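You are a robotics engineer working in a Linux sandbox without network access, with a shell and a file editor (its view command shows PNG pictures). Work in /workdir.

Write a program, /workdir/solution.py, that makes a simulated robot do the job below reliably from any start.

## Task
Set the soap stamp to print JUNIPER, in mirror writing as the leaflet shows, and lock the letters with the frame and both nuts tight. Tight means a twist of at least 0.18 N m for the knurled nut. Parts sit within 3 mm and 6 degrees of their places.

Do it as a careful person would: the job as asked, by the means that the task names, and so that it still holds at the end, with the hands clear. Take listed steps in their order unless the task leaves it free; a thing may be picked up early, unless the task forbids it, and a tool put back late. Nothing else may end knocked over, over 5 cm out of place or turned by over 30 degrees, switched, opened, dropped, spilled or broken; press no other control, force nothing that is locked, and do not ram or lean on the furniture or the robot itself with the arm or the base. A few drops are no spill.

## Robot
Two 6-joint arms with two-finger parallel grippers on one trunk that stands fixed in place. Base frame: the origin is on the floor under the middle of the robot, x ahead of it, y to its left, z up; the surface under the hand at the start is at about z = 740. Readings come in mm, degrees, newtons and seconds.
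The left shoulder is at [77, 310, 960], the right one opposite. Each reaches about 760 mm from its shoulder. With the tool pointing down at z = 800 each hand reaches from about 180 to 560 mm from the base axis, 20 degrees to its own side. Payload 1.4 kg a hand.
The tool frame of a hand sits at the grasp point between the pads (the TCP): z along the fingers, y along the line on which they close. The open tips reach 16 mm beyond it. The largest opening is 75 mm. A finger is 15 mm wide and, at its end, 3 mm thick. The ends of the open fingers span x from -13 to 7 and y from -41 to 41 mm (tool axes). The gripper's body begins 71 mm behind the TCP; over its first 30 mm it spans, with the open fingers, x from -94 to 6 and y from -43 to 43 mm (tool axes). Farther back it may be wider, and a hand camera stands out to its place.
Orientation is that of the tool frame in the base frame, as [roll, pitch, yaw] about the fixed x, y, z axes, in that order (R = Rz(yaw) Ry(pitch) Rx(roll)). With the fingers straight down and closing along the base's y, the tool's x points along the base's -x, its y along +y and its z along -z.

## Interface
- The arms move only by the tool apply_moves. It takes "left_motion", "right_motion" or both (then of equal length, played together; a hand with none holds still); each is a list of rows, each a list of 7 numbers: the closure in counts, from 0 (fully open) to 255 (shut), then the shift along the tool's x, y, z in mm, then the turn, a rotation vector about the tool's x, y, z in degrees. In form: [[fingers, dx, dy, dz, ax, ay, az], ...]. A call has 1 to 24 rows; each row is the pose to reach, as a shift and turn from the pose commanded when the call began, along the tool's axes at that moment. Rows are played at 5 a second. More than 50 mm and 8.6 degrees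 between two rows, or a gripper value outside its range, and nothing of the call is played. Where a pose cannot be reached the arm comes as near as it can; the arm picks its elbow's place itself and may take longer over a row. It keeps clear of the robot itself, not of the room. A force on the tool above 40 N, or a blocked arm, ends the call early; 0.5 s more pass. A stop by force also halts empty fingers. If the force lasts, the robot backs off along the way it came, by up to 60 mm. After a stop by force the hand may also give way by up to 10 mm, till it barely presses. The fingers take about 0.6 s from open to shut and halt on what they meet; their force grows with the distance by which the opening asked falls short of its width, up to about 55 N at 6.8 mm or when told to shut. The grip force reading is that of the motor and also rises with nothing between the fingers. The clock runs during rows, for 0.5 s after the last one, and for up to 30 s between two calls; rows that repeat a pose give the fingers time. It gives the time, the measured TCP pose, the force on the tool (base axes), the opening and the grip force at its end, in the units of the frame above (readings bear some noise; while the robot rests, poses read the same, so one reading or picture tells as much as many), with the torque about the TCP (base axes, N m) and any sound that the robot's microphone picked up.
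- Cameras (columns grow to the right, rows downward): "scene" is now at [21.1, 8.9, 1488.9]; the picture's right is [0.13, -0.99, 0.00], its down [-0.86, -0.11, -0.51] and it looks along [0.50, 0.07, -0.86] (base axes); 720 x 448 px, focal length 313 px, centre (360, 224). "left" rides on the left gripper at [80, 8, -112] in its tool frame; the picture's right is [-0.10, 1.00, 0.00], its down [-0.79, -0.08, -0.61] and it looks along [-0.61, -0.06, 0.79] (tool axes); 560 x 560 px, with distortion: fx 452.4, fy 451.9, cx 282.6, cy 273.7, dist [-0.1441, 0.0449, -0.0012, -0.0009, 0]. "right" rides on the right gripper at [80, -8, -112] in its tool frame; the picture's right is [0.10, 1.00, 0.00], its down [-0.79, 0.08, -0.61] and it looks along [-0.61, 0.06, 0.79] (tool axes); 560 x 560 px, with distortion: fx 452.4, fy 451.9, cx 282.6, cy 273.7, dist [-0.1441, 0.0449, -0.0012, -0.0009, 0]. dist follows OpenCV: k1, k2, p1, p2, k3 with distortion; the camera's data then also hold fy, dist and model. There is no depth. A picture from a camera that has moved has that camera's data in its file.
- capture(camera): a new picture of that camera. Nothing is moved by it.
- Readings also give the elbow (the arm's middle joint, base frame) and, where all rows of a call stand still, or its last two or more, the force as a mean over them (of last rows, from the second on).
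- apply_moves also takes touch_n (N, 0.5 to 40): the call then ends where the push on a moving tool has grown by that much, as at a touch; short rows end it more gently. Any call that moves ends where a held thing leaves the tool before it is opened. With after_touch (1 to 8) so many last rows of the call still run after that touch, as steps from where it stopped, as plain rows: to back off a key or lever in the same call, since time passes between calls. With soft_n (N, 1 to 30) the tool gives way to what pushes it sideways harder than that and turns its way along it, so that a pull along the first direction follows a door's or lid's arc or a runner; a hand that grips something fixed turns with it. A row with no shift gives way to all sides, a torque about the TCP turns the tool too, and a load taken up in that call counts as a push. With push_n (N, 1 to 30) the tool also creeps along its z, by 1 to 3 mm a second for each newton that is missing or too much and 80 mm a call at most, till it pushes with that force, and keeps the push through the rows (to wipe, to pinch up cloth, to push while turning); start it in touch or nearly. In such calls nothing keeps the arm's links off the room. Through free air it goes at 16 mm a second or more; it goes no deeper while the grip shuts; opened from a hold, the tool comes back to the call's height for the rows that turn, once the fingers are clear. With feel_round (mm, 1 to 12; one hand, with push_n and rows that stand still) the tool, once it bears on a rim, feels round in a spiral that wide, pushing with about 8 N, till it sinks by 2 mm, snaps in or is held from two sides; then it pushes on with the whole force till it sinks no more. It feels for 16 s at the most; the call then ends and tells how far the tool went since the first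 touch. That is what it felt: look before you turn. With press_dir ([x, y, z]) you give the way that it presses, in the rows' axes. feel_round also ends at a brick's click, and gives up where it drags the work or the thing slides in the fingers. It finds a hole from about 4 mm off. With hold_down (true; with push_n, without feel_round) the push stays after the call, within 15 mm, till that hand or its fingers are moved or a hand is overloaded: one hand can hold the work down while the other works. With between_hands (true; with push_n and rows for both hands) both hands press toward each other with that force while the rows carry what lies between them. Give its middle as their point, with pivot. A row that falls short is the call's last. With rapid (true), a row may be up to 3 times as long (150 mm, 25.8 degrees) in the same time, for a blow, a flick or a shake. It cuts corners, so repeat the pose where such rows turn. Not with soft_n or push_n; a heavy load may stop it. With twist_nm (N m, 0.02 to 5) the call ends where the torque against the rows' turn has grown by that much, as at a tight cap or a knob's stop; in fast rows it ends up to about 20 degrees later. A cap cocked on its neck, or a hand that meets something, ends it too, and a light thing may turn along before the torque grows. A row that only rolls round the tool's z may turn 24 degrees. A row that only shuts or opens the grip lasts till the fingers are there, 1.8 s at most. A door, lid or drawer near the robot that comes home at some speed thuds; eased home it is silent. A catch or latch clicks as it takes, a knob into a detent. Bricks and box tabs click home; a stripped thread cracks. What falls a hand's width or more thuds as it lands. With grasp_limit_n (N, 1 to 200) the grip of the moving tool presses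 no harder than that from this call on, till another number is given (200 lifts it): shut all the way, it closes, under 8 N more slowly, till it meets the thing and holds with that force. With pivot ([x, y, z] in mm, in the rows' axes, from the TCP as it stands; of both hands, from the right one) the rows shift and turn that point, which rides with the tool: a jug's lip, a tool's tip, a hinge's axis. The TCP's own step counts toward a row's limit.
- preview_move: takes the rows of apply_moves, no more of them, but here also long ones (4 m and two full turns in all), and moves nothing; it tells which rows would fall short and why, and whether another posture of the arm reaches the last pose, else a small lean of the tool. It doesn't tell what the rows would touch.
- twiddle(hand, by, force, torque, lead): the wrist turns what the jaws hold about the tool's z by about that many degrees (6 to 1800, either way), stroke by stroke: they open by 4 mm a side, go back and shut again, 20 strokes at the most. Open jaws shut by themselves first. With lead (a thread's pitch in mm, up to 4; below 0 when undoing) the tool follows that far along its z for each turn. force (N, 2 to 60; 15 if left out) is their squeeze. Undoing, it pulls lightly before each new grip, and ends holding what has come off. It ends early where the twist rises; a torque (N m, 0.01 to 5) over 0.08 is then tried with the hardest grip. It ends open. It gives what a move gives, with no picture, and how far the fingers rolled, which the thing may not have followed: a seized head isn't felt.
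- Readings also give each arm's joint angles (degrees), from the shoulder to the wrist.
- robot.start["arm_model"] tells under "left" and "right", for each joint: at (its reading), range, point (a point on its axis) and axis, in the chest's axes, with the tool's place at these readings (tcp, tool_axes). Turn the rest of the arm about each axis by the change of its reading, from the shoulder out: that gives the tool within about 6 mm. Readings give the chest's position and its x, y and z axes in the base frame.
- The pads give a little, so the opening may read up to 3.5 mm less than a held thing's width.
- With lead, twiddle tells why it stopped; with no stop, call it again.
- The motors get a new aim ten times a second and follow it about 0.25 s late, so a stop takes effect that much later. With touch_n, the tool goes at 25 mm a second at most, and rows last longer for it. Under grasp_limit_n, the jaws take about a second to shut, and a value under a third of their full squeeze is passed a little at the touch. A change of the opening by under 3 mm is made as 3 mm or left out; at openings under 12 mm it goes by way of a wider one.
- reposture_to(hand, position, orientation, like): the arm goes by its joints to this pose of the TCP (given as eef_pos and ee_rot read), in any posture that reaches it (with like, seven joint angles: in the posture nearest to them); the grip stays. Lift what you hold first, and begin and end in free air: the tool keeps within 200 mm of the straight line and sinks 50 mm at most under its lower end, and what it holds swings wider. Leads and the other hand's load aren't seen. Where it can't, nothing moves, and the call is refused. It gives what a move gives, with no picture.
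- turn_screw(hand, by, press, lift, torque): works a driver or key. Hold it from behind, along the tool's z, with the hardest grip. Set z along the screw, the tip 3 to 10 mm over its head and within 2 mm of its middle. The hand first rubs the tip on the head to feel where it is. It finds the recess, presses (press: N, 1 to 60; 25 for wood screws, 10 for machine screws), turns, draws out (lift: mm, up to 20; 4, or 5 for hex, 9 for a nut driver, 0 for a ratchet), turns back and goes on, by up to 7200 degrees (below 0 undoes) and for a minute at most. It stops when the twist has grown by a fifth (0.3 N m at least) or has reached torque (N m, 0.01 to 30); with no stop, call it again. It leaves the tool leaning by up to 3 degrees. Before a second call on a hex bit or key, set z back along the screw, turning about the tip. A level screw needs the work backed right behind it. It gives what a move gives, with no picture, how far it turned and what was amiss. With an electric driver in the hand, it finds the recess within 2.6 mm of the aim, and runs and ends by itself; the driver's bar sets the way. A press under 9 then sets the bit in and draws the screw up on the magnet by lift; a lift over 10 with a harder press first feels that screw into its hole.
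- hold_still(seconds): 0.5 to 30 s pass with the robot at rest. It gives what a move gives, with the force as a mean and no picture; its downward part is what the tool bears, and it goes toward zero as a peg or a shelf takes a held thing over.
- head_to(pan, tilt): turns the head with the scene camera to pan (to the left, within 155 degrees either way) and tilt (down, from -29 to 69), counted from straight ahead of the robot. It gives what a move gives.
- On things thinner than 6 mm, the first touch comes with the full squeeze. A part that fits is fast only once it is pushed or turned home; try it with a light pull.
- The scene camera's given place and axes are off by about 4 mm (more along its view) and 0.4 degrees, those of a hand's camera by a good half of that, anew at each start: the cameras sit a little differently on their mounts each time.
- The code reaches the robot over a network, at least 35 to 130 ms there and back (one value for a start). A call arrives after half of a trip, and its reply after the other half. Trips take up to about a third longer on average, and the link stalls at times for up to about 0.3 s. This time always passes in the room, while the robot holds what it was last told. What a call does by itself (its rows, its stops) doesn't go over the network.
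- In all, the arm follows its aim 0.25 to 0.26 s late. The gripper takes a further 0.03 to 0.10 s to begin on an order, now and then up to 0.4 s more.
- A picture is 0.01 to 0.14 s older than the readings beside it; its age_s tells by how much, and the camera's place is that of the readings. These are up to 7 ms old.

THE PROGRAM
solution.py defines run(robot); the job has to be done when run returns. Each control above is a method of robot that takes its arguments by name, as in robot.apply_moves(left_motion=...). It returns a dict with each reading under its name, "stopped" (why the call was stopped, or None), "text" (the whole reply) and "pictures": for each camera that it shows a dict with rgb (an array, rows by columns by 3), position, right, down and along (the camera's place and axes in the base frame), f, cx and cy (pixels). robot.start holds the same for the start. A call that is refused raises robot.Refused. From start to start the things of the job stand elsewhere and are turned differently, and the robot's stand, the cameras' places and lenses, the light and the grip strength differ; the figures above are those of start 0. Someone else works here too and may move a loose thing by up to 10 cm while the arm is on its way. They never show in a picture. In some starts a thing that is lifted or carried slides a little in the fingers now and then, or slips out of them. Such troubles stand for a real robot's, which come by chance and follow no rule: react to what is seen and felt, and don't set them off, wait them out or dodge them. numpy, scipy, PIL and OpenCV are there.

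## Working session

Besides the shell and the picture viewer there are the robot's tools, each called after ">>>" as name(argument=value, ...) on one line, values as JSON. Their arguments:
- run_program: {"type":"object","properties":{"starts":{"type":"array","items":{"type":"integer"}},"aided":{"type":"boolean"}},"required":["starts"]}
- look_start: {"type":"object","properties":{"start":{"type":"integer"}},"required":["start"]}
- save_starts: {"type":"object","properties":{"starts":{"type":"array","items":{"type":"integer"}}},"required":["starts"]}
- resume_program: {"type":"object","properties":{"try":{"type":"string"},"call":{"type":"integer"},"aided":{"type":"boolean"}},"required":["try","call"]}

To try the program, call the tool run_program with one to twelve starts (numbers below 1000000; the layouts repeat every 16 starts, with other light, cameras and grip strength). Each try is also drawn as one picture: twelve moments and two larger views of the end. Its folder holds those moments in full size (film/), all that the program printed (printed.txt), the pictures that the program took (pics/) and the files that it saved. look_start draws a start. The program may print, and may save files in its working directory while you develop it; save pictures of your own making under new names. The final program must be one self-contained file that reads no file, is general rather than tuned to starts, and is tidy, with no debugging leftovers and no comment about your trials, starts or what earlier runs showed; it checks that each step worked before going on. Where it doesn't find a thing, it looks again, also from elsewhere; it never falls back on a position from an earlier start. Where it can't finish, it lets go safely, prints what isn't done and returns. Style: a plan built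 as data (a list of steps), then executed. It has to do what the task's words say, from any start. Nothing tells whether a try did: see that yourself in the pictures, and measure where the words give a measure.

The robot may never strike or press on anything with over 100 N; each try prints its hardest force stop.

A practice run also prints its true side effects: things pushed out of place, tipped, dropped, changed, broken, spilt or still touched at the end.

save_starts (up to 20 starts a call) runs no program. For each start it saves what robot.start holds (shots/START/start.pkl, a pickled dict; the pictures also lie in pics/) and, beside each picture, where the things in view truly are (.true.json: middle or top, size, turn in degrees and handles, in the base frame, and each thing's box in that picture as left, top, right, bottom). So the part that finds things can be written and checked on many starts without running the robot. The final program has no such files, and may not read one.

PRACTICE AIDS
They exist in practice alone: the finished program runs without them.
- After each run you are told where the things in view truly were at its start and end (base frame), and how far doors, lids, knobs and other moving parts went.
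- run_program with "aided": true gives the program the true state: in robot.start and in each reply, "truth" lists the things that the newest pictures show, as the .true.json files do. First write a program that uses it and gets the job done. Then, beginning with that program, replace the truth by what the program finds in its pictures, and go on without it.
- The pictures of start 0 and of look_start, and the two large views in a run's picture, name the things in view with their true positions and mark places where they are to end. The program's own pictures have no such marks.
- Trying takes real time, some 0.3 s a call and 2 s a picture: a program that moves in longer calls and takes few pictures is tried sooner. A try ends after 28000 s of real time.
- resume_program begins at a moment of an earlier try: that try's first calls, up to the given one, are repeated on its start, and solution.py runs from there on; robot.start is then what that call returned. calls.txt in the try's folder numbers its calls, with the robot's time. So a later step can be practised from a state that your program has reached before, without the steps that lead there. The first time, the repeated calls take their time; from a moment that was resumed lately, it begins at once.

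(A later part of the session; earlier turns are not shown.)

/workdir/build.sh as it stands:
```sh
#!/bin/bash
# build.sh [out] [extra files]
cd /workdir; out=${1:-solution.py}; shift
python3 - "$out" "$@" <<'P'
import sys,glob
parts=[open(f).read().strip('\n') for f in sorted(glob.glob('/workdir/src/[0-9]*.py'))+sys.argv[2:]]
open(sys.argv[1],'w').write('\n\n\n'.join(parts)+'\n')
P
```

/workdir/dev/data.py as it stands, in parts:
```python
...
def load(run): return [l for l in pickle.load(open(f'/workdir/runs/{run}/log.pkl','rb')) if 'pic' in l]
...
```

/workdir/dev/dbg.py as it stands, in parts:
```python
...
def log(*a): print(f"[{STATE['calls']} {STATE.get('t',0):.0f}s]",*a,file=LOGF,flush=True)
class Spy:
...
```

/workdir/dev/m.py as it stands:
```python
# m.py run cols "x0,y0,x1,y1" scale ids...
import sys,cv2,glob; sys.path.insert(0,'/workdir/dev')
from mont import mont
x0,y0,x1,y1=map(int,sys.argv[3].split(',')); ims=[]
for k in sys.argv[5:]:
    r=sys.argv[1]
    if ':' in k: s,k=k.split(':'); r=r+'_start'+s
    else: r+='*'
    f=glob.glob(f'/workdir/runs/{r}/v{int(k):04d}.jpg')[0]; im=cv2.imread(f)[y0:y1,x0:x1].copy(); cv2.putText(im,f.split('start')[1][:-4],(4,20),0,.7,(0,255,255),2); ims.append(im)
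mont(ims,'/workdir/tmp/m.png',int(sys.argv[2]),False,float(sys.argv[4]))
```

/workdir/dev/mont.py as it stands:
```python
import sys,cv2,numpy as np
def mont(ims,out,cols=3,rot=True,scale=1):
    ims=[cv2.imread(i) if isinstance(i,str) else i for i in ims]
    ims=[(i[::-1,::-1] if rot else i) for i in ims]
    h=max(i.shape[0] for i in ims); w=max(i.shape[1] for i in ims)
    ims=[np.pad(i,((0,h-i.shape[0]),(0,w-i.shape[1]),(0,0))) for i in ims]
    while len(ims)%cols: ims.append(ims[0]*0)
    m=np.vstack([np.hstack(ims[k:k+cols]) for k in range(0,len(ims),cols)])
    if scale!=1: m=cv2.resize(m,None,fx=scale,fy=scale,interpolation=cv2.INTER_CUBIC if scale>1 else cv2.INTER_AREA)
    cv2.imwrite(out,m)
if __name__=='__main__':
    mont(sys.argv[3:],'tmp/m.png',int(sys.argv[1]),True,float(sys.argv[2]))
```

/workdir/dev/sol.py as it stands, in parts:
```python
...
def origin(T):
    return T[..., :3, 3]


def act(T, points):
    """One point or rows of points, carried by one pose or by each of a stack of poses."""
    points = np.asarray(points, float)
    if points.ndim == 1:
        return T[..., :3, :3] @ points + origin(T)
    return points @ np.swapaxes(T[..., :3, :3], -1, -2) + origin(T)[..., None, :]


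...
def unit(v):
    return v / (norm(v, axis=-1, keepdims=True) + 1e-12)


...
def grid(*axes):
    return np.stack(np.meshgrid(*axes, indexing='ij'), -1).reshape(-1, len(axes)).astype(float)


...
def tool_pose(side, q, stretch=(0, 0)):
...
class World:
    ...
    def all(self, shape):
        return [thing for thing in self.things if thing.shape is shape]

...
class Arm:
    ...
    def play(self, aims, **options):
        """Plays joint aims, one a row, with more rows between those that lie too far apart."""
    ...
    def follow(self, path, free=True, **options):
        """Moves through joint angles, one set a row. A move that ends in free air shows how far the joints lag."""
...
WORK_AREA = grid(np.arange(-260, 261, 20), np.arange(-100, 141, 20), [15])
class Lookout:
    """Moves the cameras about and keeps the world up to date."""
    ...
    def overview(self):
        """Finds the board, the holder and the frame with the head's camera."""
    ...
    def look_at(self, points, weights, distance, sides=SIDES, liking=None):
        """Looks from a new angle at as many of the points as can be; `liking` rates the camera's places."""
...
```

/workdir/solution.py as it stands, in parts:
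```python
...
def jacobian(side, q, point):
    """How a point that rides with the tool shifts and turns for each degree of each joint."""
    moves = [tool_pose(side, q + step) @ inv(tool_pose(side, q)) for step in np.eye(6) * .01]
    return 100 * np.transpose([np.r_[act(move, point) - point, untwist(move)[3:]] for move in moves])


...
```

>>> run_program(starts=[11,27,43,59,75,6], aided=true)

```text
start 11: the program crashed; ended at 110 s after 51 calls; force stops 0; side effects: type nut0 is still touched; type nut0 does not stay where it was left; picture: runs/014_start11/film.png
truly, at the start (base frame, mm): type holder middle [476.0, 212.0, 760.0], turned -89.0 degrees; letter j type block middle [307.0, 342.0, 760.0], turned -33.0 degrees; letter u type block middle [282.0, 132.0, 752.0], turned 179.0 degrees; letter n type block middle [281.0, 298.0, 752.0], turned 60.0 degrees; letter i type block middle [319.0, 26.0, 760.0], turned -90.0 degrees; letter p type block middle [280.0, 206.0, 752.0], turned -67.0 degrees; letter e type block middle [284.0, 245.0, 752.0], turned 176.0 degrees; letter r type block middle [365.0, 314.0, 760.0], turned -167.0 degrees; locking frame middle [386.0, 190.0, 759.0], turned -90.0 degrees; knurled nut middle [426.0, 381.0, 750.0], turned 91.0 degrees; knurled nut middle [383.0, 50.0, 758.0], turned 90.0 degrees; letter a type block middle [319.0, 272.0, 760.0], turned -90.0 degrees; letter l type block middle [319.0, 149.0, 760.0], turned -90.0 degrees; type board middle [355.0, 190.0, 747.0], turned -90.0 degrees; gift tray middle [465.0, -170.0, 754.0], turned -90.0 degrees; face cloth middle [411.0, 540.0, 760.0], its own corners [[498.0, 575.0, 772.0], [422.0, 500.0, 742.0], [486.0, 497.0, 747.0], [295.0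, 637.0, 750.0]], 28% lying open
truly, at the end (base frame, mm): type holder middle [476.0, 212.0, 760.0], turned -89.0 degrees; letter j type block middle [307.0, 342.0, 760.0], turned -33.0 degrees; letter u type block middle [282.0, 132.0, 752.0], turned 179.0 degrees; letter n type block middle [281.0, 298.0, 752.0], turned 60.0 degrees; letter i type block middle [319.0, 26.0, 760.0], turned -90.0 degrees; letter p type block middle [280.0, 206.0, 752.0], turned -67.0 degrees; letter e type block middle [284.0, 245.0, 752.0], turned 176.0 degrees; letter r type block middle [365.0, 314.0, 760.0], turned -167.0 degrees; locking frame middle [386.0, 190.0, 759.0], turned -90.0 degrees; knurled nut middle [465.0, 280.0, 789.0], turned 70.0 degrees; knurled nut middle [383.0, 50.0, 758.0], turned 90.0 degrees; letter a type block middle [319.0, 272.0, 760.0], turned -90.0 degrees; type board middle [355.0, 190.0, 747.0], turned -90.0 degrees; leaflet middle [626.0, 190.0, 873.0], turned -90.0 degrees; letter l type block middle [319.0, 149.0, 760.0], turned -90.0 degrees; slatted soap dish middle [562.0, 493.0, 749.0], turned -90.0 degrees
Traceback (most recent call last):
  File "solution.py", line 1558, in run
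    arm.glide(S(50)@g,4)
    ~~~~~~~~~^^^^^^^^^^^
  File "solution.py", line 1161, in glide
    self.follow(self.line([self.tool, goal], step))
    ~~~~~~~~~~~^^^^^^^^^^^^^^^^^^^^^^^^^^^^^^^^^^^^
  File "solution.py", line 1141, in follow
    self.play(np.array(aims) + effort, **options)
    ~~~~~~~~~^^^^^^^^^^^^^^^^^^^^^^^^^^^^^^^^^^^^
  File "solution.py", line 1119, in play
    raise Setback('the way is out of reach')
<run_path>.Setback: the way is out of reach

start 27: the program ran to its end; ended at 127 s after 40 calls; force stops 0; side effects: none; picture: runs/014_start27/film.png
truly, at the start (base frame, mm): type holder middle [476.0, 213.0, 760.0], turned -89.0 degrees; letter j type block middle [307.0, 342.0, 760.0], turned -33.0 degrees; letter u type block middle [282.0, 132.0, 752.0], turned 179.0 degrees; letter n type block middle [281.0, 298.0, 752.0], turned 60.0 degrees; letter i type block middle [319.0, 26.0, 760.0], turned -90.0 degrees; letter p type block middle [280.0, 206.0, 752.0], turned -67.0 degrees; letter e type block middle [284.0, 245.0, 752.0], turned 176.0 degrees; letter r type block middle [365.0, 314.0, 760.0], turned -167.0 degrees; locking frame middle [386.0, 190.0, 759.0], turned -90.0 degrees; knurled nut middle [426.0, 381.0, 750.0], turned 91.0 degrees; knurled nut middle [383.0, 50.0, 758.0], turned 90.0 degrees; letter a type block middle [319.0, 272.0, 760.0], turned -90.0 degrees; letter l type block middle [319.0, 149.0, 760.0], turned -90.0 degrees; type board middle [355.0, 190.0, 747.0], turned -90.0 degrees; gift tray middle [465.0, -170.0, 754.0], turned -90.0 degrees; face cloth middle [411.0, 540.0, 760.0], its own corners [[498.0, 575.0, 772.0], [422.0, 500.0, 742.0], [486.0, 497.0, 747.0],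 [294.0, 637.0, 750.0]], 28% lying open
truly, at the end (base frame, mm): type holder middle [476.0, 213.0, 760.0], turned -89.0 degrees; letter j type block middle [307.0, 342.0, 760.0], turned -33.0 degrees; letter u type block middle [282.0, 132.0, 752.0], turned 179.0 degrees; letter n type block middle [281.0, 298.0, 752.0], turned 60.0 degrees; letter i type block middle [319.0, 26.0, 760.0], turned -90.0 degrees; letter p type block middle [280.0, 206.0, 752.0], turned -67.0 degrees; letter e type block middle [284.0, 245.0, 752.0], turned 176.0 degrees; letter r type block middle [365.0, 314.0, 760.0], turned -167.0 degrees; locking frame middle [386.0, 190.0, 759.0], turned -90.0 degrees; knurled nut middle [475.0, 281.0, 784.0], turned -41.0 degrees; knurled nut middle [383.0, 50.0, 758.0], turned 90.0 degrees; type board middle [355.0, 190.0, 747.0], turned -90.0 degrees; letter a type block middle [319.0, 272.0, 760.0], turned -90.0 degrees; leaflet middle [626.0, 190.0, 873.0], turned -90.0 degrees; letter l type block middle [319.0, 149.0, 760.0], turned -90.0 degrees; new lavender soap bar middle [273.0, -614.0, 770.0], turned -1.0 degrees

start 43: the program ran to its end; ended at 144 s after 86 calls; force stops 0; side effects: none; picture: runs/014_start43/film.png
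truly, at the start (base frame, mm): type holder middle [476.0, 213.0, 760.0], turned -89.0 degrees; letter j type block middle [307.0, 342.0, 760.0], turned -33.0 degrees; letter u type block middle [282.0, 132.0, 752.0], turned 179.0 degrees; letter n type block middle [281.0, 298.0, 752.0], turned 60.0 degrees; letter i type block middle [319.0, 26.0, 760.0], turned -90.0 degrees; letter p type block middle [280.0, 206.0, 752.0], turned -67.0 degrees; letter e type block middle [284.0, 245.0, 752.0], turned 176.0 degrees; letter r type block middle [365.0, 314.0, 760.0], turned -167.0 degrees; locking frame middle [386.0, 190.0, 759.0], turned -90.0 degrees; knurled nut middle [426.0, 381.0, 750.0], turned 91.0 degrees; knurled nut middle [383.0, 50.0, 758.0], turned 90.0 degrees; letter a type block middle [319.0, 272.0, 760.0], turned -90.0 degrees; letter l type block middle [319.0, 149.0, 760.0], turned -90.0 degrees; type board middle [355.0, 190.0, 747.0], turned -90.0 degrees; face cloth middle [411.0, 540.0, 760.0], its own corners [[498.0, 575.0, 772.0], [422.0, 500.0, 742.0], [486.0, 497.0, 747.0], [294.0, 637.0, 750.0]], 28% lying open; gift tray middle [465.0, -170.0, 754.0], turned -90.0 degrees
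truly, at the end (base frame, mm): type holder middle [476.0, 213.0, 760.0], turned -89.0 degrees; letter j type block middle [307.0, 342.0, 760.0], turned -33.0 degrees; letter u type block middle [282.0, 132.0, 752.0], turned 179.0 degrees; letter n type block middle [281.0, 298.0, 752.0], turned 60.0 degrees; letter i type block middle [319.0, 26.0, 760.0], turned -90.0 degrees; letter p type block middle [280.0, 206.0, 752.0], turned -67.0 degrees; letter e type block middle [284.0, 245.0, 752.0], turned 176.0 degrees; letter r type block middle [365.0, 314.0, 760.0], turned -167.0 degrees; locking frame middle [437.0, 214.0, 755.0], turned -89.0 degrees; knurled nut middle [426.0, 381.0, 750.0], turned 91.0 degrees; knurled nut middle [383.0, 50.0, 758.0], turned 90.0 degrees; leaflet middle [626.0, 190.0, 873.0], turned -90.0 degrees; type board middle [355.0, 190.0, 747.0], turned -90.0 degrees; letter a type block middle [319.0, 272.0, 760.0], turned -90.0 degrees; letter l type block middle [319.0, 149.0, 760.0], turned -90.0 degrees; new lavender soap bar middle [273.0, -614.0, 770.0], turned -1.0 degrees

start 59: the program crashed; ended at 81 s after 32 calls; force stops 0; side effects: none; picture: runs/014_start59/film.png
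truly, at the start (base frame, mm): type holder middle [476.0, 212.0, 760.0], turned -89.0 degrees; letter j type block middle [307.0, 342.0, 760.0], turned -33.0 degrees; letter u type block middle [282.0, 132.0, 752.0], turned 179.0 degrees; letter n type block middle [281.0, 298.0, 752.0], turned 60.0 degrees; letter i type block middle [319.0, 26.0, 760.0], turned -90.0 degrees; letter p type block middle [280.0, 206.0, 752.0], turned -67.0 degrees; letter e type block middle [284.0, 245.0, 752.0], turned 176.0 degrees; letter r type block middle [365.0, 314.0, 760.0], turned -167.0 degrees; locking frame middle [386.0, 190.0, 759.0], turned -90.0 degrees; knurled nut middle [426.0, 381.0, 750.0], turned 91.0 degrees; knurled nut middle [383.0, 50.0, 758.0], turned 90.0 degrees; letter a type block middle [319.0, 272.0, 760.0], turned -90.0 degrees; letter l type block middle [319.0, 149.0, 760.0], turned -90.0 degrees; type board middle [355.0, 190.0, 747.0], turned -90.0 degrees; face cloth middle [411.0, 540.0, 760.0], its own corners [[498.0, 575.0, 772.0], [422.0, 500.0, 742.0], [486.0, 497.0, 747.0], [295.0, 637.0, 750.0]], 28% lying open; leaflet middle [626.0, 190.0, 873.0], turned -90.0 degrees
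truly, at the end (base frame, mm): type holder middle [476.0, 212.0, 760.0], turned -89.0 degrees; letter j type block middle [310.0, 347.0, 760.0], turned -57.0 degrees; letter u type block middle [282.0, 132.0, 752.0], turned 179.0 degrees; letter n type block middle [281.0, 298.0, 752.0], turned 60.0 degrees; letter i type block middle [319.0, 26.0, 760.0], turned -90.0 degrees; letter p type block middle [280.0, 206.0, 752.0], turned -67.0 degrees; letter e type block middle [284.0, 245.0, 752.0], turned 176.0 degrees; letter r type block middle [365.0, 314.0, 760.0], turned -167.0 degrees; locking frame middle [386.0, 190.0, 759.0], turned -90.0 degrees; knurled nut middle [426.0, 381.0, 750.0], turned 91.0 degrees; knurled nut middle [383.0, 50.0, 758.0], turned 90.0 degrees; letter a type block middle [319.0, 272.0, 760.0], turned -90.0 degrees; type board middle [355.0, 190.0, 747.0], turned -90.0 degrees; letter l type block middle [319.0, 149.0, 760.0], turned -90.0 degrees; face cloth middle [411.0, 540.0, 760.0], its own corners [[498.0, 575.0, 772.0], [422.0, 500.0, 742.0], [486.0, 497.0, 747.0], [295.0, 637.0, 750.0]], 28% lying open; new lavender soap bar middle [273.0, -614.0, 770.0], turned -1.0 degrees
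Traceback (most recent call last):
  File "solution.py", line 1586, in run
    arm,g=pick(job,th,m)
          ~~~~^^^^^^^^^^
  File "solution.py", line 1538, in pick
    held=clamped(thing.shape,inv(arm.tool)@thing.pose); arm.glide(shift(z=35)@G,7); thing.pose=arm.tool@held
                                                        ~~~~~~~~~^^^^^^^^^^^^^^^^^
  File "solution.py", line 1161, in glide
    self.follow(self.line([self.tool, goal], step))
    ~~~~~~~~~~~^^^^^^^^^^^^^^^^^^^^^^^^^^^^^^^^^^^^
  File "solution.py", line 1141, in follow
    self.play(np.array(aims) + effort, **options)
    ~~~~~~~~~^^^^^^^^^^^^^^^^^^^^^^^^^^^^^^^^^^^^
  File "solution.py", line 1132, in play
    raise Setback(f'the {self.side} arm stopped: {trouble}')
<run_path>.Setback: the left arm stopped: stopped in row 5 (left hand): the held thing left the tool; the commanded pose is now the measured one

start 75: the program ran to its end; ended at 139 s after 70 calls; force stops 0; side effects: none; picture: runs/014_start75/film.png
truly, at the start (base frame, mm): type holder middle [476.0, 213.0, 760.0], turned -89.0 degrees; letter j type block middle [307.0, 342.0, 760.0], turned -33.0 degrees; letter u type block middle [282.0, 132.0, 752.0], turned 179.0 degrees; letter n type block middle [281.0, 298.0, 752.0], turned 60.0 degrees; letter i type block middle [319.0, 26.0, 760.0], turned -90.0 degrees; letter p type block middle [280.0, 206.0, 752.0], turned -67.0 degrees; letter e type block middle [284.0, 245.0, 752.0], turned 176.0 degrees; letter r type block middle [365.0, 314.0, 760.0], turned -167.0 degrees; locking frame middle [386.0, 190.0, 759.0], turned -90.0 degrees; knurled nut middle [426.0, 381.0, 750.0], turned 91.0 degrees; knurled nut middle [383.0, 50.0,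 758.0], turned 90.0 degrees; letter a type block middle [319.0, 272.0, 760.0], turned -90.0 degrees; letter l type block middle [319.0, 149.0, 760.0], turned -90.0 degrees; type board middle [355.0, 190.0, 747.0], turned -90.0 degrees; gift tray middle [465.0, -170.0, 754.0], turned -90.0 degrees; face cloth middle [411.0, 540.0, 760.0], its own corners [[498.0, 575.0, 772.0], [422.0, 500.0, 742.0], [486.0, 497.0, 747.0], [294.0, 637.0, 750.0]], 28% lying open
truly, at the end (base frame, mm): type holder middle [477.0, 213.0, 760.0], turned -89.0 degrees; letter j type block middle [307.0, 342.0, 760.0], turned -33.0 degrees; letter u type block middle [282.0, 132.0, 752.0], turned 179.0 degrees; letter n type block middle [281.0, 298.0, 752.0], turned 60.0 degrees; letter i type block middle [319.0, 26.0, 760.0], turned -90.0 degrees; letter p type block middle [280.0, 206.0, 752.0], turned -67.0 degrees; letter e type block middle [284.0, 245.0, 752.0], turned 176.0 degrees; letter r type block middle [365.0, 314.0, 760.0], turned -167.0 degrees; locking frame middle [386.0, 190.0, 759.0], turned -90.0 degrees; knurled nut middle [426.0, 381.0, 750.0], turned 91.0 degrees; knurled nut middle [383.0, 50.0, 758.0], turned 90.0 degrees; type board middle [355.0, 190.0, 747.0], turned -90.0 degrees; leaflet middle [626.0, 190.0, 873.0], turned -90.0 degrees; letter a type block middle [319.0, 272.0, 760.0], turned -90.0 degrees; letter l type block middle [319.0, 149.0, 760.0], turned -90.0 degrees; new lavender soap bar middle [273.0, -614.0, 770.0], turned -1.0 degrees

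start 6: the program ran to its end; ended at 228 s after 131 calls; force stops 0; side effects: none; picture: runs/014_start6/film.png
truly, at the start (base frame, mm): type holder middle [528.0, 140.0, 760.0], turned -90.0 degrees; letter j type block middle [367.0, 267.0, 760.0], turned -180.0 degrees; letter u type block middle [337.0, 43.0, 752.0], turned 2.0 degrees; letter n type block middle [451.0, 328.0, 760.0], turned 103.0 degrees; letter i type block middle [337.0, 121.0, 752.0], turned 180.0 degrees; letter p type block middle [411.0, 343.0, 756.0], turned 162.0 degrees; letter e type block middle [383.0, -12.0, 760.0], turned 39.0 degrees; letter r type block middle [477.0, 123.0, 752.0], turned 21.0 degrees; locking frame middle [436.0, 140.0, 759.0], turned -90.0 degrees; knurled nut middle [451.0, 275.0, 758.0], turned -31.0 degrees; knurled nut middle [351.0, 180.0, 758.0], turned 55.0 degrees; letter a type block middle [369.0, 222.0, 760.0], turned -90.0 degrees; letter l type block middle [369.0, 99.0, 760.0], turned -90.0 degrees; type board middle [405.0, 140.0, 747.0], turned -90.0 degrees; face cloth middle [461.0, 490.0, 760.0], its own corners [[548.0, 525.0, 772.0], [472.0, 450.0, 742.0], [536.0, 447.0, 747.0], [345.0, 587.0, 750.0]], 28% lying open; gift tray middle [515.0, -220.0, 754.0], turned -90.0 degrees
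truly, at the end (base frame, mm): type holder middle [528.0, 140.0, 760.0], turned -90.0 degrees; letter j type block middle [518.0, 94.0, 771.0], turned -92.0 degrees; letter u type block middle [524.0, 106.0, 769.0], turned -93.0 degrees; letter n type block middle [522.0, 119.0, 769.0], turned 90.0 degrees; letter i type block middle [523.0, 133.0, 769.0], turned -90.0 degrees; letter p type block middle [411.0, 343.0, 756.0], turned 162.0 degrees; letter e type block middle [383.0, -12.0, 760.0], turned 39.0 degrees; letter r type block middle [477.0, 123.0, 752.0], turned 21.0 degrees; locking frame middle [436.0, 140.0, 759.0], turned -90.0 degrees; knurled nut middle [451.0, 275.0, 758.0], turned -31.0 degrees; knurled nut middle [351.0, 180.0, 758.0], turned 55.0 degrees; type board middle [405.0, 140.0, 747.0], turned -90.0 degrees; leaflet middle [678.0, 140.0, 873.0], turned -90.0 degrees; letter l type block middle [369.0, 99.0, 760.0], turned -90.0 degrees; letter a type block middle [369.0, 222.0, 760.0], turned -90.0 degrees; new lavender soap bar middle [323.0, -664.0, 770.0], turned -1.0 degrees
```

```bash
cd /workdir; for s in 11 27; do echo == $s; cat runs/014_start$s/log.txt | sed 's/  */ /g; s/slip.*F / F/' | cut -c1-230; done
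```

```text
== 11
[28 75s] hover True [ 0.9 -0.31 -2.3 ] [ -0. -0. 12. -23.49 178.46 0. ]
[29 78s] at [ 1.73 2.1 1.2 -0.18 0.46 -0.19]
[30 80s] grip 24.1 58.8 [-1.9 -0.3 0.6]
[32 82s] read [-169.79 -47.77 31.4 ] seen [-171.16 -47.71 31.6 -1.71 1.14 89.51]  F[-0.1 0.6 -2.3]
[34 84s] read [-66.36 -4.02 62.28] seen [-66.89 -1.17 65.81 -8.53 6.45 74.7 ]  F[-5.4 0.7 0. ]
[36 87s] read [-68.66 -1.33 44.16] seen [-67.75 -2.88 43.24 0.3 -0.2 75.15]  F[ 7.9 0. -1.3]
[39 91s] read [-68.89 -3.06 40.39] seen [-67.81 -1.79 41.46 -0.18 0.29 74.68]  F[-4.7 -0.5 4.6]
[39 91s] 0 1.8 [('knurled ', [468.0, 280.0, 790.0], 75.0, 10)]
[43 96s] read [-66.98 -1.9 41.16] seen [-68.19 -5.65 42.5 -34.16 26.29 71.65]  F[0. 0. 5.]
[43 96s] 1 5.7 [('knurled ', [468.0, 280.0, 790.0], 75.0, 10)]
[47 103s] read [-68.3 -6.21 38.6 ] seen [-68.14 -4.33 47.13 28.97 -21.89 72.5 ]  F[-1.4 0.2 4.9]
[47 103s] 2 4.3 [('knurled ', [465.0, 280.0, 785.0], 77.0, 49)]
[51 110s] read [-68.72 -3.42 46.05] seen [-67.73 -4.43 52.08 35.52 -27.22 71.18]  F[-1.4 0.5 6.4]
[51 110s] 3 4.4 [('knurled ', [465.0, 280.0, 789.0], 70.0, 14)]
== 27
[27 70s] hover True [ 1.01 0.67 -2.2 ] [ -0. 0. 12. -46.59 173.87 0. ]
[28 73s] at [ 1.43 -0.45 -0.37 0.17 -0.12 -0.08]
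[29 74s] grip 23.0 57.9 [-3.4 -1.8 0.9]
[31 76s] read [-171.12 -48.97 30.86] seen [-169.64 -48.91 30.4 -1.65 0.79 88.92]  F[ 0.6 0. -1.5]
[33 78s] read [-68.31 -1.85 63.56] seen [-68.8 -4.51 62.84 -0.74 0.58 60.29]  F[-6. 0.7 -1.1]
[35 81s] read [-68.02 -0.8 44.93] seen [-68.3 -1.9 44.34 -0.22 0.18 59.83]  F[1.1 0.5 1.4]
[36 87s] apply_moves stopped in row 5 (left hand): it sank and bears again, or is held from two sides; the commanded pose is now the measured one {'the left tool went since the first touch': [-0.9, -1.2, -7.2], 'stopped in row 5 (
[37 87s] read [-67.16 -2.04 30.32] seen [-66.95 -2.77 30.42 -1.65 0.77 59.79]  F[ 1.6 -0.2 0.7]
[37 87s] [('knurled ', [475.0, 281.0, 784.0], 68.0, 0), ('knurled ', [383.0, 50.0, 758.0], 90.0, 0)]
[38 124s] twiddle the arm has no room for the strokes {'fingers rolled': 103.0, 'strokes': 5}
[38 124s] [471.21 274.08 775.04] [-0.01 0.04 0.07]
[39 124s] [-66.93 -2.49 31.15 -2.33 0.75 59.72] [('type hol', [476.0, 213.0, 760.0], -89.0, 0), ('knurled ', [475.0, 281.0, 784.0], -34.0, 0), ('knurled ', [383.0, 50.0, 758.0], 90.0, 0)]
```

```bash
cd /workdir; python3 dev/m.py 014 5 400,230,820,650 .75 11:28 11:32 11:34 11:36 11:39 27:27 27:31 27:35 27:37 27:39;  for s in 43 6; do echo == $s; cat runs/014_start$s/log.txt | sed 's/  */ /g; s/\[ /[/g' | cut -c1-200 | head -23; done
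```

```text
== 43
[26 68s] hover True [0.13 1.27 0.86] [-20. -0. 6. -0. 180. 0.]
[27 71s] at [0.87 -0.89 0.55 0.45 0.18 -0.15]
[28 72s] grip 35.2 57.6 [3.3 -2.2 2.9]
[30 74s] read [21.35 -93.7 49.12] seen [20.65 -93.08 48.22 -0.49 0.09 -0.69] slip [-1.61 0.19 -0.16 0.45 -0.06 0.38] 0.84 [0.77 0.54] F [0.2 0.1 -2.8]
[32 77s] read [-0.52 -1.67 62.24] seen [0.24 -1.12 61.31 -0.52 -0.41 -0.43] slip [0.07 0.03 -0.21 -0.26 -0.37 0.06] 0.74 [0.82 0.6 ] F [-4.6 0.1 -0.9]
[34 79s] read [0.46 -1.9 42.41] seen [-0.13 -2.79 41.94 -0.42 0.21 0.03] slip [-0.06 -0.15 0.22 0.18 0.02 -0.08] 0.75 [0.7 0.59] F [2.5 -0.8 1.9]
[36 81s] read [-1.27 -1.21 34.1 ] seen [-0.28 -1.36 34.27 -0.51 0.07 -0.22] slip [-0.04 0.02 0.11 -0.27 0.07 0.02] 0.77 [0.65 0.62] F [1.3 -0.3 0.5]
[36 81s] 0 [-0.28 -1.09 -6.65 -0.28 -1.62 -6.81] [('locking ', [475.0, 212.0, 777.0], -89.0, 0)]
[39 85s] read [-0. -1.3 35.64] seen [-0.34 -1.13 35.54 -0.44 0.08 0.06] slip [-0. -0.01 -0. -0.15 0.03 -0.01] 0.75 [0.69 0.65] F [-1. 0.2 -0.1]
[39 85s] 1 [-0.34 -1.19 -5.36 -0.34 -1.06 -5.56] [('locking ', [476.0, 213.0, 779.0], -89.0, 1)]
[42 88s] read [0.02 -1.16 34.74] seen [-0.34 -1.16 34.52 -0.44 0.17 0.05] slip [-0. 0.03 0.01 0.03 0. 0.03] 0.75 [0.67 0.64] F [-1.9 1.1 0.6]
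[42 88s] 2 [-0.34 -1.22 -6.27 -0.34 -1.1 -6.68] [('locking ', [476.0, 213.0, 778.0], -89.0, 1)]
[45 92s] read [-1.55 -0.69 35.91] seen [-0.2 -1.24 35.8 -0.25 -0. -0.04] slip [0.02 -0.03 0.01 0.03 -0.06 -0.04] 0.76 [0.68 0.57] F [0.3 0.5 0.5]
[45 92s] 3 [-0.2 -1.19 -5.2 -0.2 -1.28 -5.19] [('locking ', [475.0, 212.0, 779.0], -89.0, 1)]
[48 96s] read [0.36 -2.44 41.56] seen [-0.29 -2.69 41.52 -0.12 -0.03 0.01] slip [0.05 -0.03 -0.02 0.37 -0.24 -0.05] 0.74 [0.67 0.54] F [-0.9 0.1 4.6]
[48 96s] 4 [-0.29 -2.7 0.49 -0.29 -2.68 0.56] [('locking ', [474.0, 213.0, 785.0], -89.0, 0)]
[51 100s] read [-1.34 -1.1 35.39] seen [-0.56 -1.02 35.38 -0.64 0.17 0.18] slip [-0.04 0.06 0.05 -0.37 0.14 0.05] 0.75 [0.7 0.62] F [0.1 -0.2 0.4]
[51 100s] 5 [-0.56 -1.23 -5.42 -0.56 -0.8 -5.83] [('locking ', [476.0, 213.0, 778.0], -89.0, 0)]
[54 103s] read [0.33 -1.49 34.67] seen [-0.87 -1.19 34.46 -0.52 0.23 -0.05] slip [-0.01 -0.02 0.05 -0.09 0.05 -0.01] 0.76 [0.7 0.63] F [-0.5 0.4 1.2]
[54 103s] 6 [-0.87 -1.13 -6.26 -0.87 -1.25 -6.81] [('locking ', [475.0, 213.0, 777.0], -89.0, 1)]
[57 107s] read [-1.38 -0.55 35.88] seen [-0.62 -0.97 35.76 0.06 0.3 0.17] slip [0.02 0.02 -0.07 0.11 -0.05 0. ] 0.75 [0.7 0.66] F [-1.4 0.3 0.9]
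[57 107s] 7 [-0.62 -1.17 -4.88 -0.62 -0.77 -5.59] [('locking ', [476.0, 213.0, 779.0], -89.0, 1)]
[60 110s] read [0.76 -0.75 36.22] seen [0.39 -0.77 36.04 0.05 -0.04 0.13] slip [0.02 0.04 -0.07 0.1 -0.06 0.01] 0.74 [0.69 0.65] F [0.9 1. 0.3]
== 6
[25 74s] hover True [-0.79 0.22 -0.11] [0. 0. 17. 180. -0. -0.]
[26 76s] at [0.71 0.38 0.59 0.11 0.41 0.06]
[27 78s] grip 17.0 52.1 [-0.4 -0.4 3.7]
[29 79s] read [-128.3 -160.66 43.34] seen [-129.03 -160.3 43.6 0.46 0.67 -90.18] slip [-1.01 0.01 0.29 0.02 0.77 0.03] 0.87 [0.8 0.32] F [2.8 0.9 -3.3]
[31 84s] read [33.6 1.89 42.05] seen [30.64 0.37 44.52 5.86 -2.76 -0.45] slip [0.15 -0.12 0.28 -0.05 -2.56 -0.01] 0.86 [0.61 0.64] F [-1.6 0.4 -0.3]
[33 88s] read [32.18 -1.64 25.95] seen [31.82 -2.83 25.82 6.12 -1.07 0.09] slip [0.07 0.22 -0.16 0.11 -0.5 0.07] 0.87 [0.65 0.64] F [-4.1 2.7 5.1]
[33 88s] (0, 0, -3)
[35 90s] read [31.56 -2.37 26.32] seen [31.91 -2.54 26.19 6.13 -1.29 0.03] slip [-0.05 -0.03 -0.14 -0.02 -0.07 -0.02] 0.85 [0.64 0.67] F [-1.7 -1.2 3.6]
[35 90s] (0, -3, -2)
[37 92s] read [32.41 -6.02 26.14] seen [31.92 -3.76 27.05 5.76 -1.37 -0.14] slip [-0.09 0.05 -0.11 0.02 -0.01 -0. ] 0.84 [0.53 0.63] F [3.9 -0.5 3.3]
[37 92s] (0, -1, -5)
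[39 94s] read [31.18 -3.32 26.67] seen [31.66 -3.89 26.09 5.85 -1.18 -0.14] slip [-0.08 -0.04 -0.13 -0.01 0.01 0.01] 0.85 [0.62 0.67] F [0. 0.6 3.9]
[39 94s] (3, 0, -1)
[41 96s] read [46.75 -5.99 28.89] seen [45.2 -8.05 27.06 5.41 -3.32 -1.08] slip [-0.12 -0.01 -0.11 -0.01 0.11 -0.01] 0.87 [0.54 0.67] F [0.9 -0.1 0.4]
[41 96s] (1, 0, -4)
[43 97s] read [45.76 -9.23 25.67] seen [45.55 -9.27 25.84 5.27 -3.25 -1.2 ] slip [-0.07 -0.04 -0.12 -0.02 0.02 -0.02] 0.87 [0.58 0.65] F [-0.9 1.1 2.6]
[47 102s] final [42.51 -9.48 19.36 -0.13 0.31 178.92] [('type hol', [528.0, 140.0, 760.0], -90.0, 0), ('letter j', [518.0, 97.0, 771.0], -90.0, 0)]
[51 110s] hover True [6.18 0.63 0.44] [-6. -0. 17. -0. 165. 0.]
[52 114s] at [5.97 4.83 1.41 -0.9 0.88 0.31]
[53 115s] grip 17.0 51.9 [-1.9 2.3 3. ]
[55 117s] read [94.5 -178.98 36.72] seen [93.49 -179.59 38.01 -1.3 2.51 92.11] slip [0.64 0.01 1.78 0.06 2.58 -0.05] 0.86 [0.5 0.49] F [1.2 -1.5 -2.4]
[57 123s] read [19.27 -0.58 40.91] seen [18.45 -3.28 38.97 6.03 1.38 0.11] slip [-0.37 0. -0.08 0.02 0.94 -0.01] 0.87 [0.54 0.77] F [-4. 0.6 0.9]
[59 126s] read [18.71 -1.39 21. ] seen [18.55 -2.48 20.61 6.28 0.39 -0.21] slip [-0.08 0. 0.06 0. 0.04 -0. ] 0.84 [0.51 0.7 ] F [-0.8 -0.2 3.1]
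```

View /workdir/tmp/m.png

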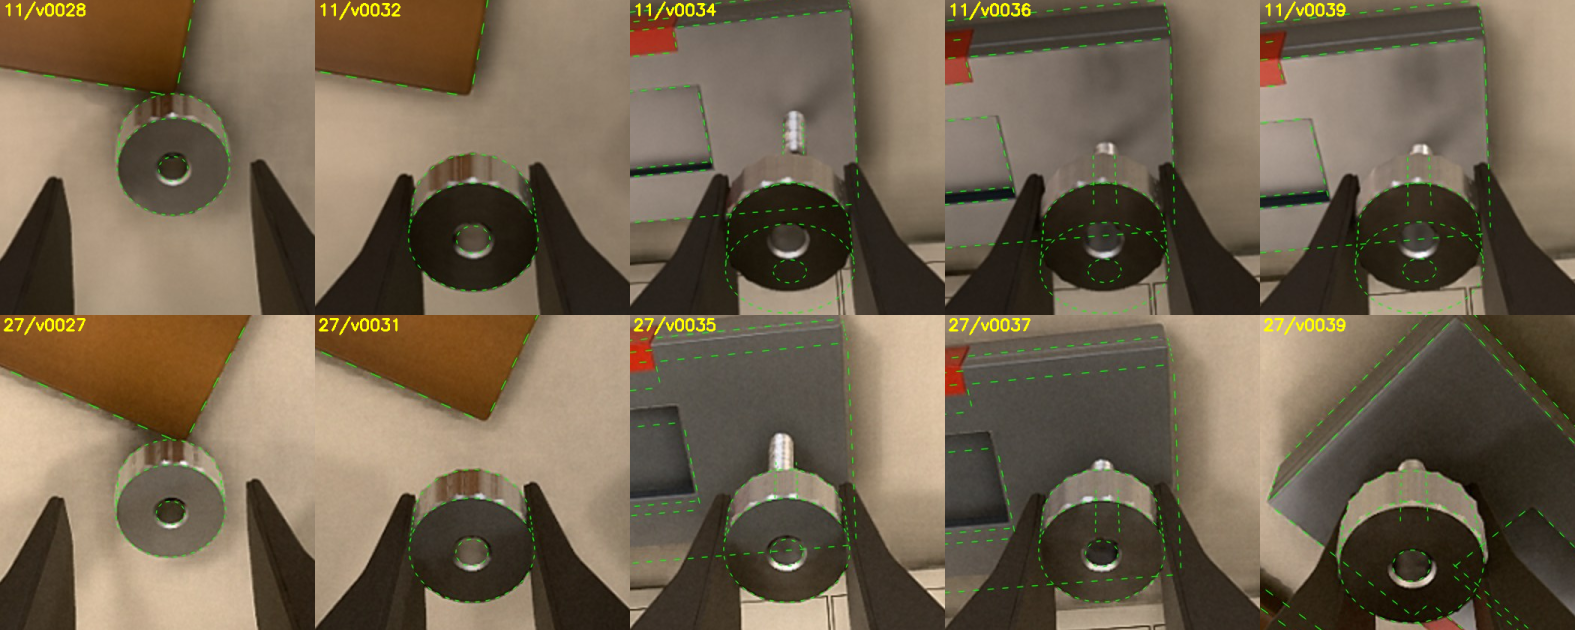

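```bash
cd /workdir; python3 dev/m.py 014 2 0,0,1200,1000 .7 6:31 6:51 6:59 27:35; ls runs/014_start6/pics | head -20; cat runs/014_start6/pics/005_left.json; head -12 runs/014_start6/calls.txt | cut -c1-200
```

```text
000_left.json
000_left.png
000_right.json
000_right.png
000_scene.json
000_scene.png
003_scene.json
003_scene.png
005_left.json
005_left.png
008_left.json
008_left.png
011_left.json
011_left.png
013_left.json
013_left.png
017_right.json
017_right.png
020_right.json
020_right.png
{"position": [268.3, 408.8, 955.6], "right": [0.4418, 0.8425, -0.3083], "down": [0.5265, 0.0347, 0.8495], "along": [0.7264, -0.5376, -0.4282], "f": 452.4, "cx": 282.6, "cy": 273.7, "fy": 451.9, "dist": [-0.1441, 0.0449, -0.0012, -0.0009, 0], "model": "radial", "age_s": 0.1}1 1.4 s reposture_to
2 3.1 s reposture_to
3 3.2 s capture
4 6.6 s apply_moves
5 6.7 s capture
6 12.6 s apply_moves
7 12.8 s capture
8 18.4 s apply_moves
9 18.5 s capture
10 22.6 s apply_moves
11 22.8 s capture
12 27.2 s apply_moves
```

View /workdir/tmp/m.png

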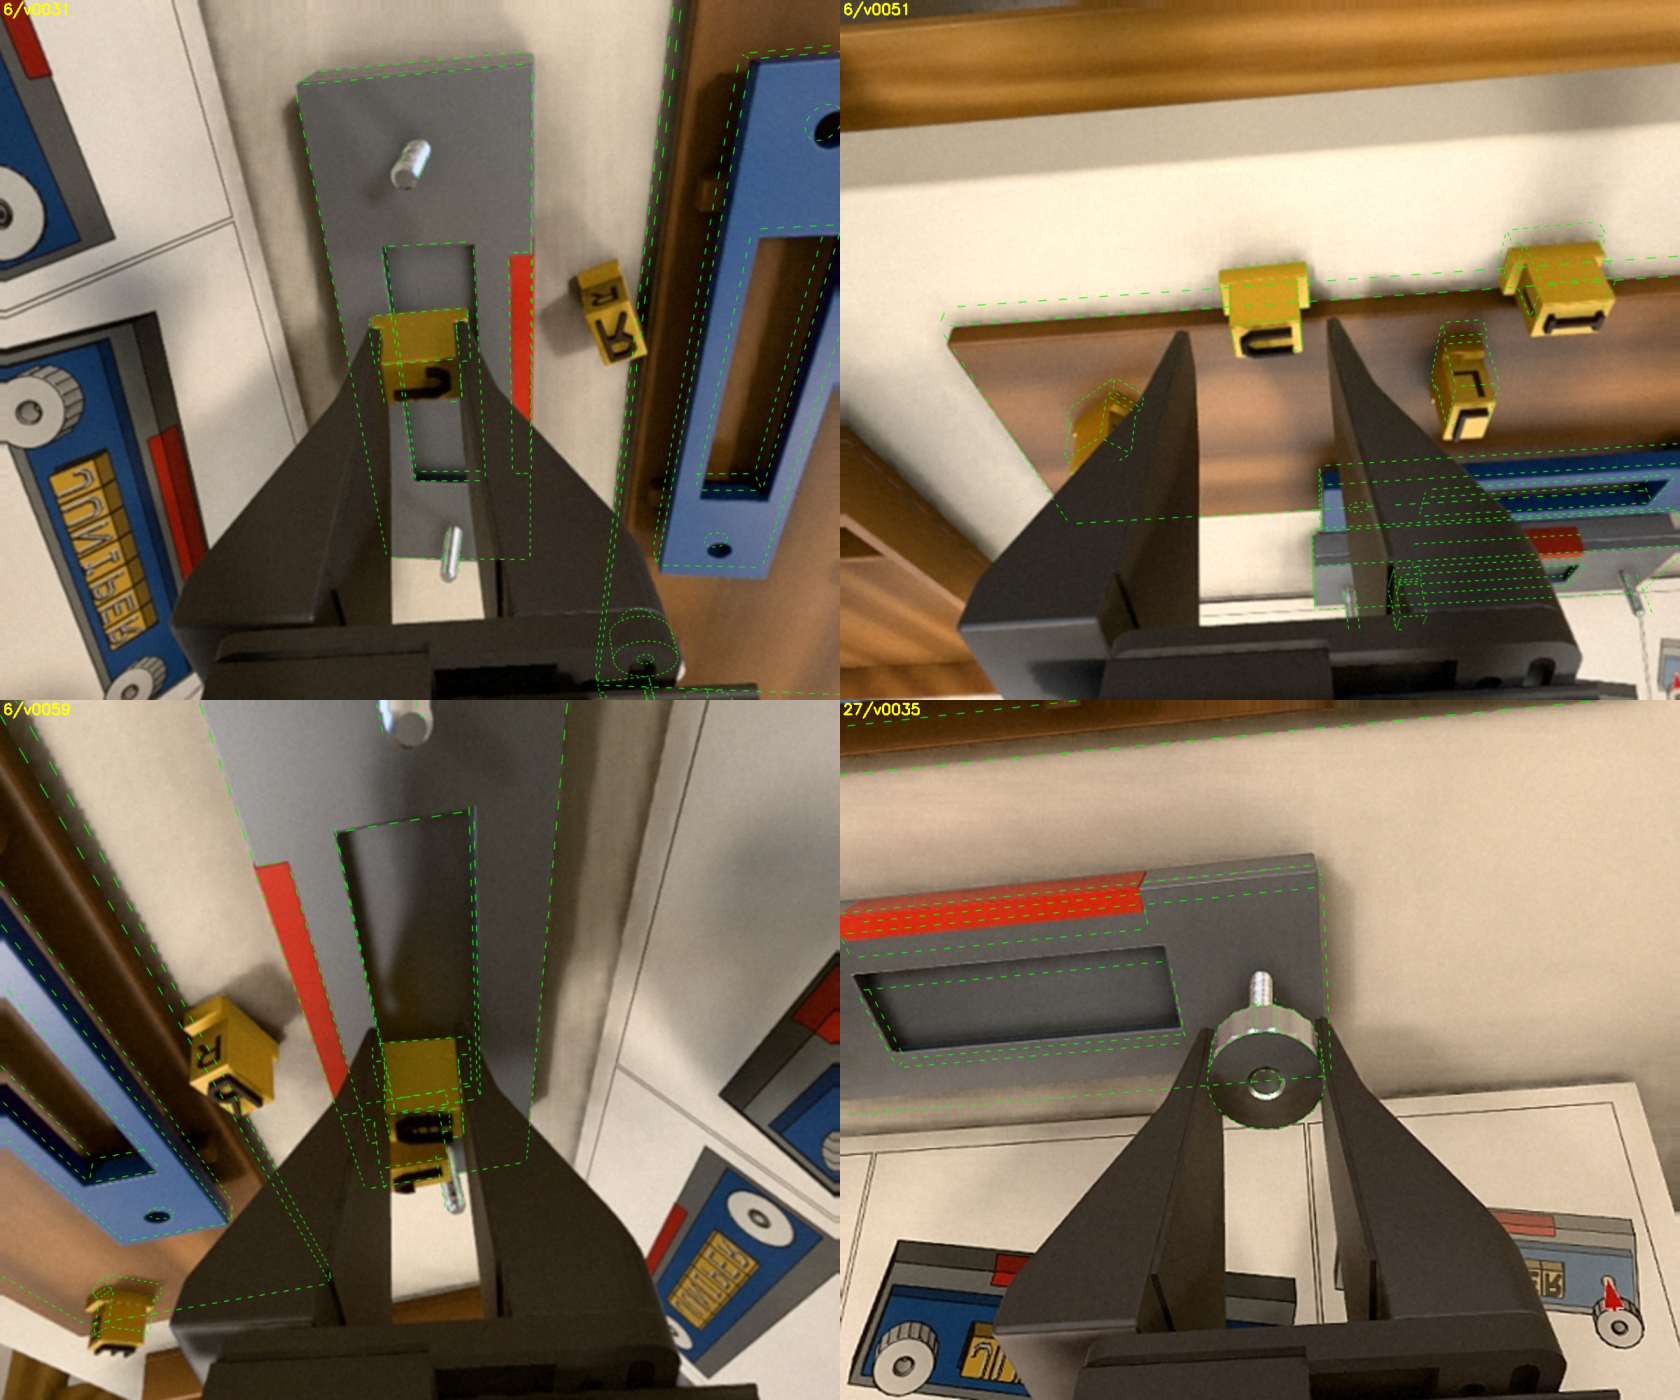

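```bash
cd /workdir; cat > dev/x4.py <<'P'
def run(robot):
    n=int(os.getcwd().split('start')[1]); robot=Spy(robot); job=Lookout(robot); w=job.world; D=[]; rng=np.random.default_rng(n)
    look=job.look
    def look2(arm,load=None):
        q0=arm.q; p0=robot.capture(camera=arm.side)['pictures'][arm.side] if len(D)<8 else None
        arm.play([arm.aim]*2); v=look(arm); D.append(dict(q0=q0,p0=p0,q=arm.q,aim=arm.aim,lead=arm.lead,pic=STATE['last']['pictures'][arm.side],pose=v.pose,board=w.board,holder=w.holder,truth=STATE['truth']))
        log(arm.q,arm.q-q0,np.array([(m.edges,m.shown) for m in v.landmarks.values()]).ravel()); return v
    job.look=look2; job.overview(); a=job.arms['left']
    for k in range(20):
        if k<6: job.look_at(act(w.board,WORK_AREA),np.where((abs(WORK_AREA[:, :2] - (0, 30)) < (200, 110)).all(1), 1, .2),300,['left'])
        else: job.look_at(act(w.board,grid([-60,0,60],[50,80,110],[15])),np.ones(9),rng.uniform(210,260),['left'],liking=lambda c:rng.random(len(c))+2*unit(c-origin(w.holder))[:,2])
        if k>=14:
            for j in range(2): a.follow(np.linspace(a.q,a.q+rng.choice([-1,1],6)*1.2,4)[1:]); look2(a)
    pickle.dump(D,open('log.pkl','wb'))
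P
./build.sh solution.py dev/dbg.py dev/x4.py; ./build.sh dev/sol.py; cd dev; python3 - <<'P'
import pickle,numpy as np
from sol import *
np.set_printoptions(suppress=True,precision=2,linewidth=190)
D=pickle.load(open('../runs/014_start75/log.pkl','rb'))
E=np.array([d[0]-d[1] for d in D]); tau=np.array([np.degrees(np.r_[d[2]/1000,np.radians(d[3])]@jacobian('left',d[1],origin(tool_pose('left',d[1])))) for d in D])
print('K',np.array([np.polyfit(np.radians(E[:,k]),tau[:,k],1)[0] for k in range(6)]),'corr',np.array([np.corrcoef(E[:,k],tau[:,k])[0,1] for k in range(6)]),E.std(0),tau.std(0))
Q=np.array([d[1] for d in D]); print(Q.std(0),np.ptp(Q,axis=0))
for k in range(6):
    o=np.argsort(E[:,k]); print(k,E[o,k][::3],'\n ',(Q[o,k]-Q[:,k].mean())[::3])
P
```

```text
K [-82.63 -81.61 -93.35 -12.54  -9.73  -9.4 ] corr [-0.98 -0.98 -0.93 -0.91 -0.98 -0.91] [0.87 1.52 1.16 4.47 3.43 1.62] [1.29 2.21 2.03 1.08 0.6  0.29]
[0.22 0.11 0.14 0.32 0.27 0.12] [0.71 0.4  0.58 1.07 1.32 0.44]
0 [-2.03 -1.66 -1.41 -1.1  -0.54 -0.47 -0.3  -0.06  0.03  0.16  0.32  0.49  0.83  1.53] 
  [-0.32 -0.32 -0.24 -0.3  -0.23 -0.15  0.07 -0.01  0.21  0.09  0.26  0.25  0.35  0.39]
1 [1.43 1.6  2.06 2.28 2.77 2.97 3.63 3.94 4.2  4.39 4.98 5.63 6.11 6.38] 
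  [-0.13 -0.18 -0.1  -0.02 -0.15  0.01 -0.01 -0.03  0.03  0.04  0.1   0.21  0.09  0.15]
2 [-0.45  0.1   0.52  0.74  1.03  1.34  1.63  1.82  2.19  2.29  2.79  3.17  3.48  4.01] 
  [-0.1   0.05  0.01 -0.14 -0.11  0.04 -0.04 -0.15 -0.04  0.04 -0.13  0.09  0.27  0.39]
3 [-8.06 -6.59 -5.63 -5.14 -3.93 -3.1  -1.86 -0.66  0.62  1.28  1.8   5.01  6.24  7.69] 
  [-0.3  -0.29 -0.04 -0.2  -0.38 -0.16 -0.18 -0.13  0.2   0.14  0.1   0.46  0.45  0.5 ]
4 [-2.56 -2.37  0.96  1.79  2.31  2.5   3.73  4.48  5.15  5.73  7.08  7.43  8.24 11.67] 
  [-0.49 -0.56 -0.35 -0.09 -0.13 -0.14  0.15  0.29  0.01  0.13  0.29  0.24  0.15  0.41]
5 [-3.35 -2.25 -1.6  -0.65 -0.29 -0.13  0.22  0.81  1.05  1.16  1.43  1.78  2.29  3.54] 
  [-0.2  -0.24 -0.11 -0.16 -0.09 -0.06 -0.09  0.09  0.05  0.03  0.06  0.09  0.12  0.15]
```

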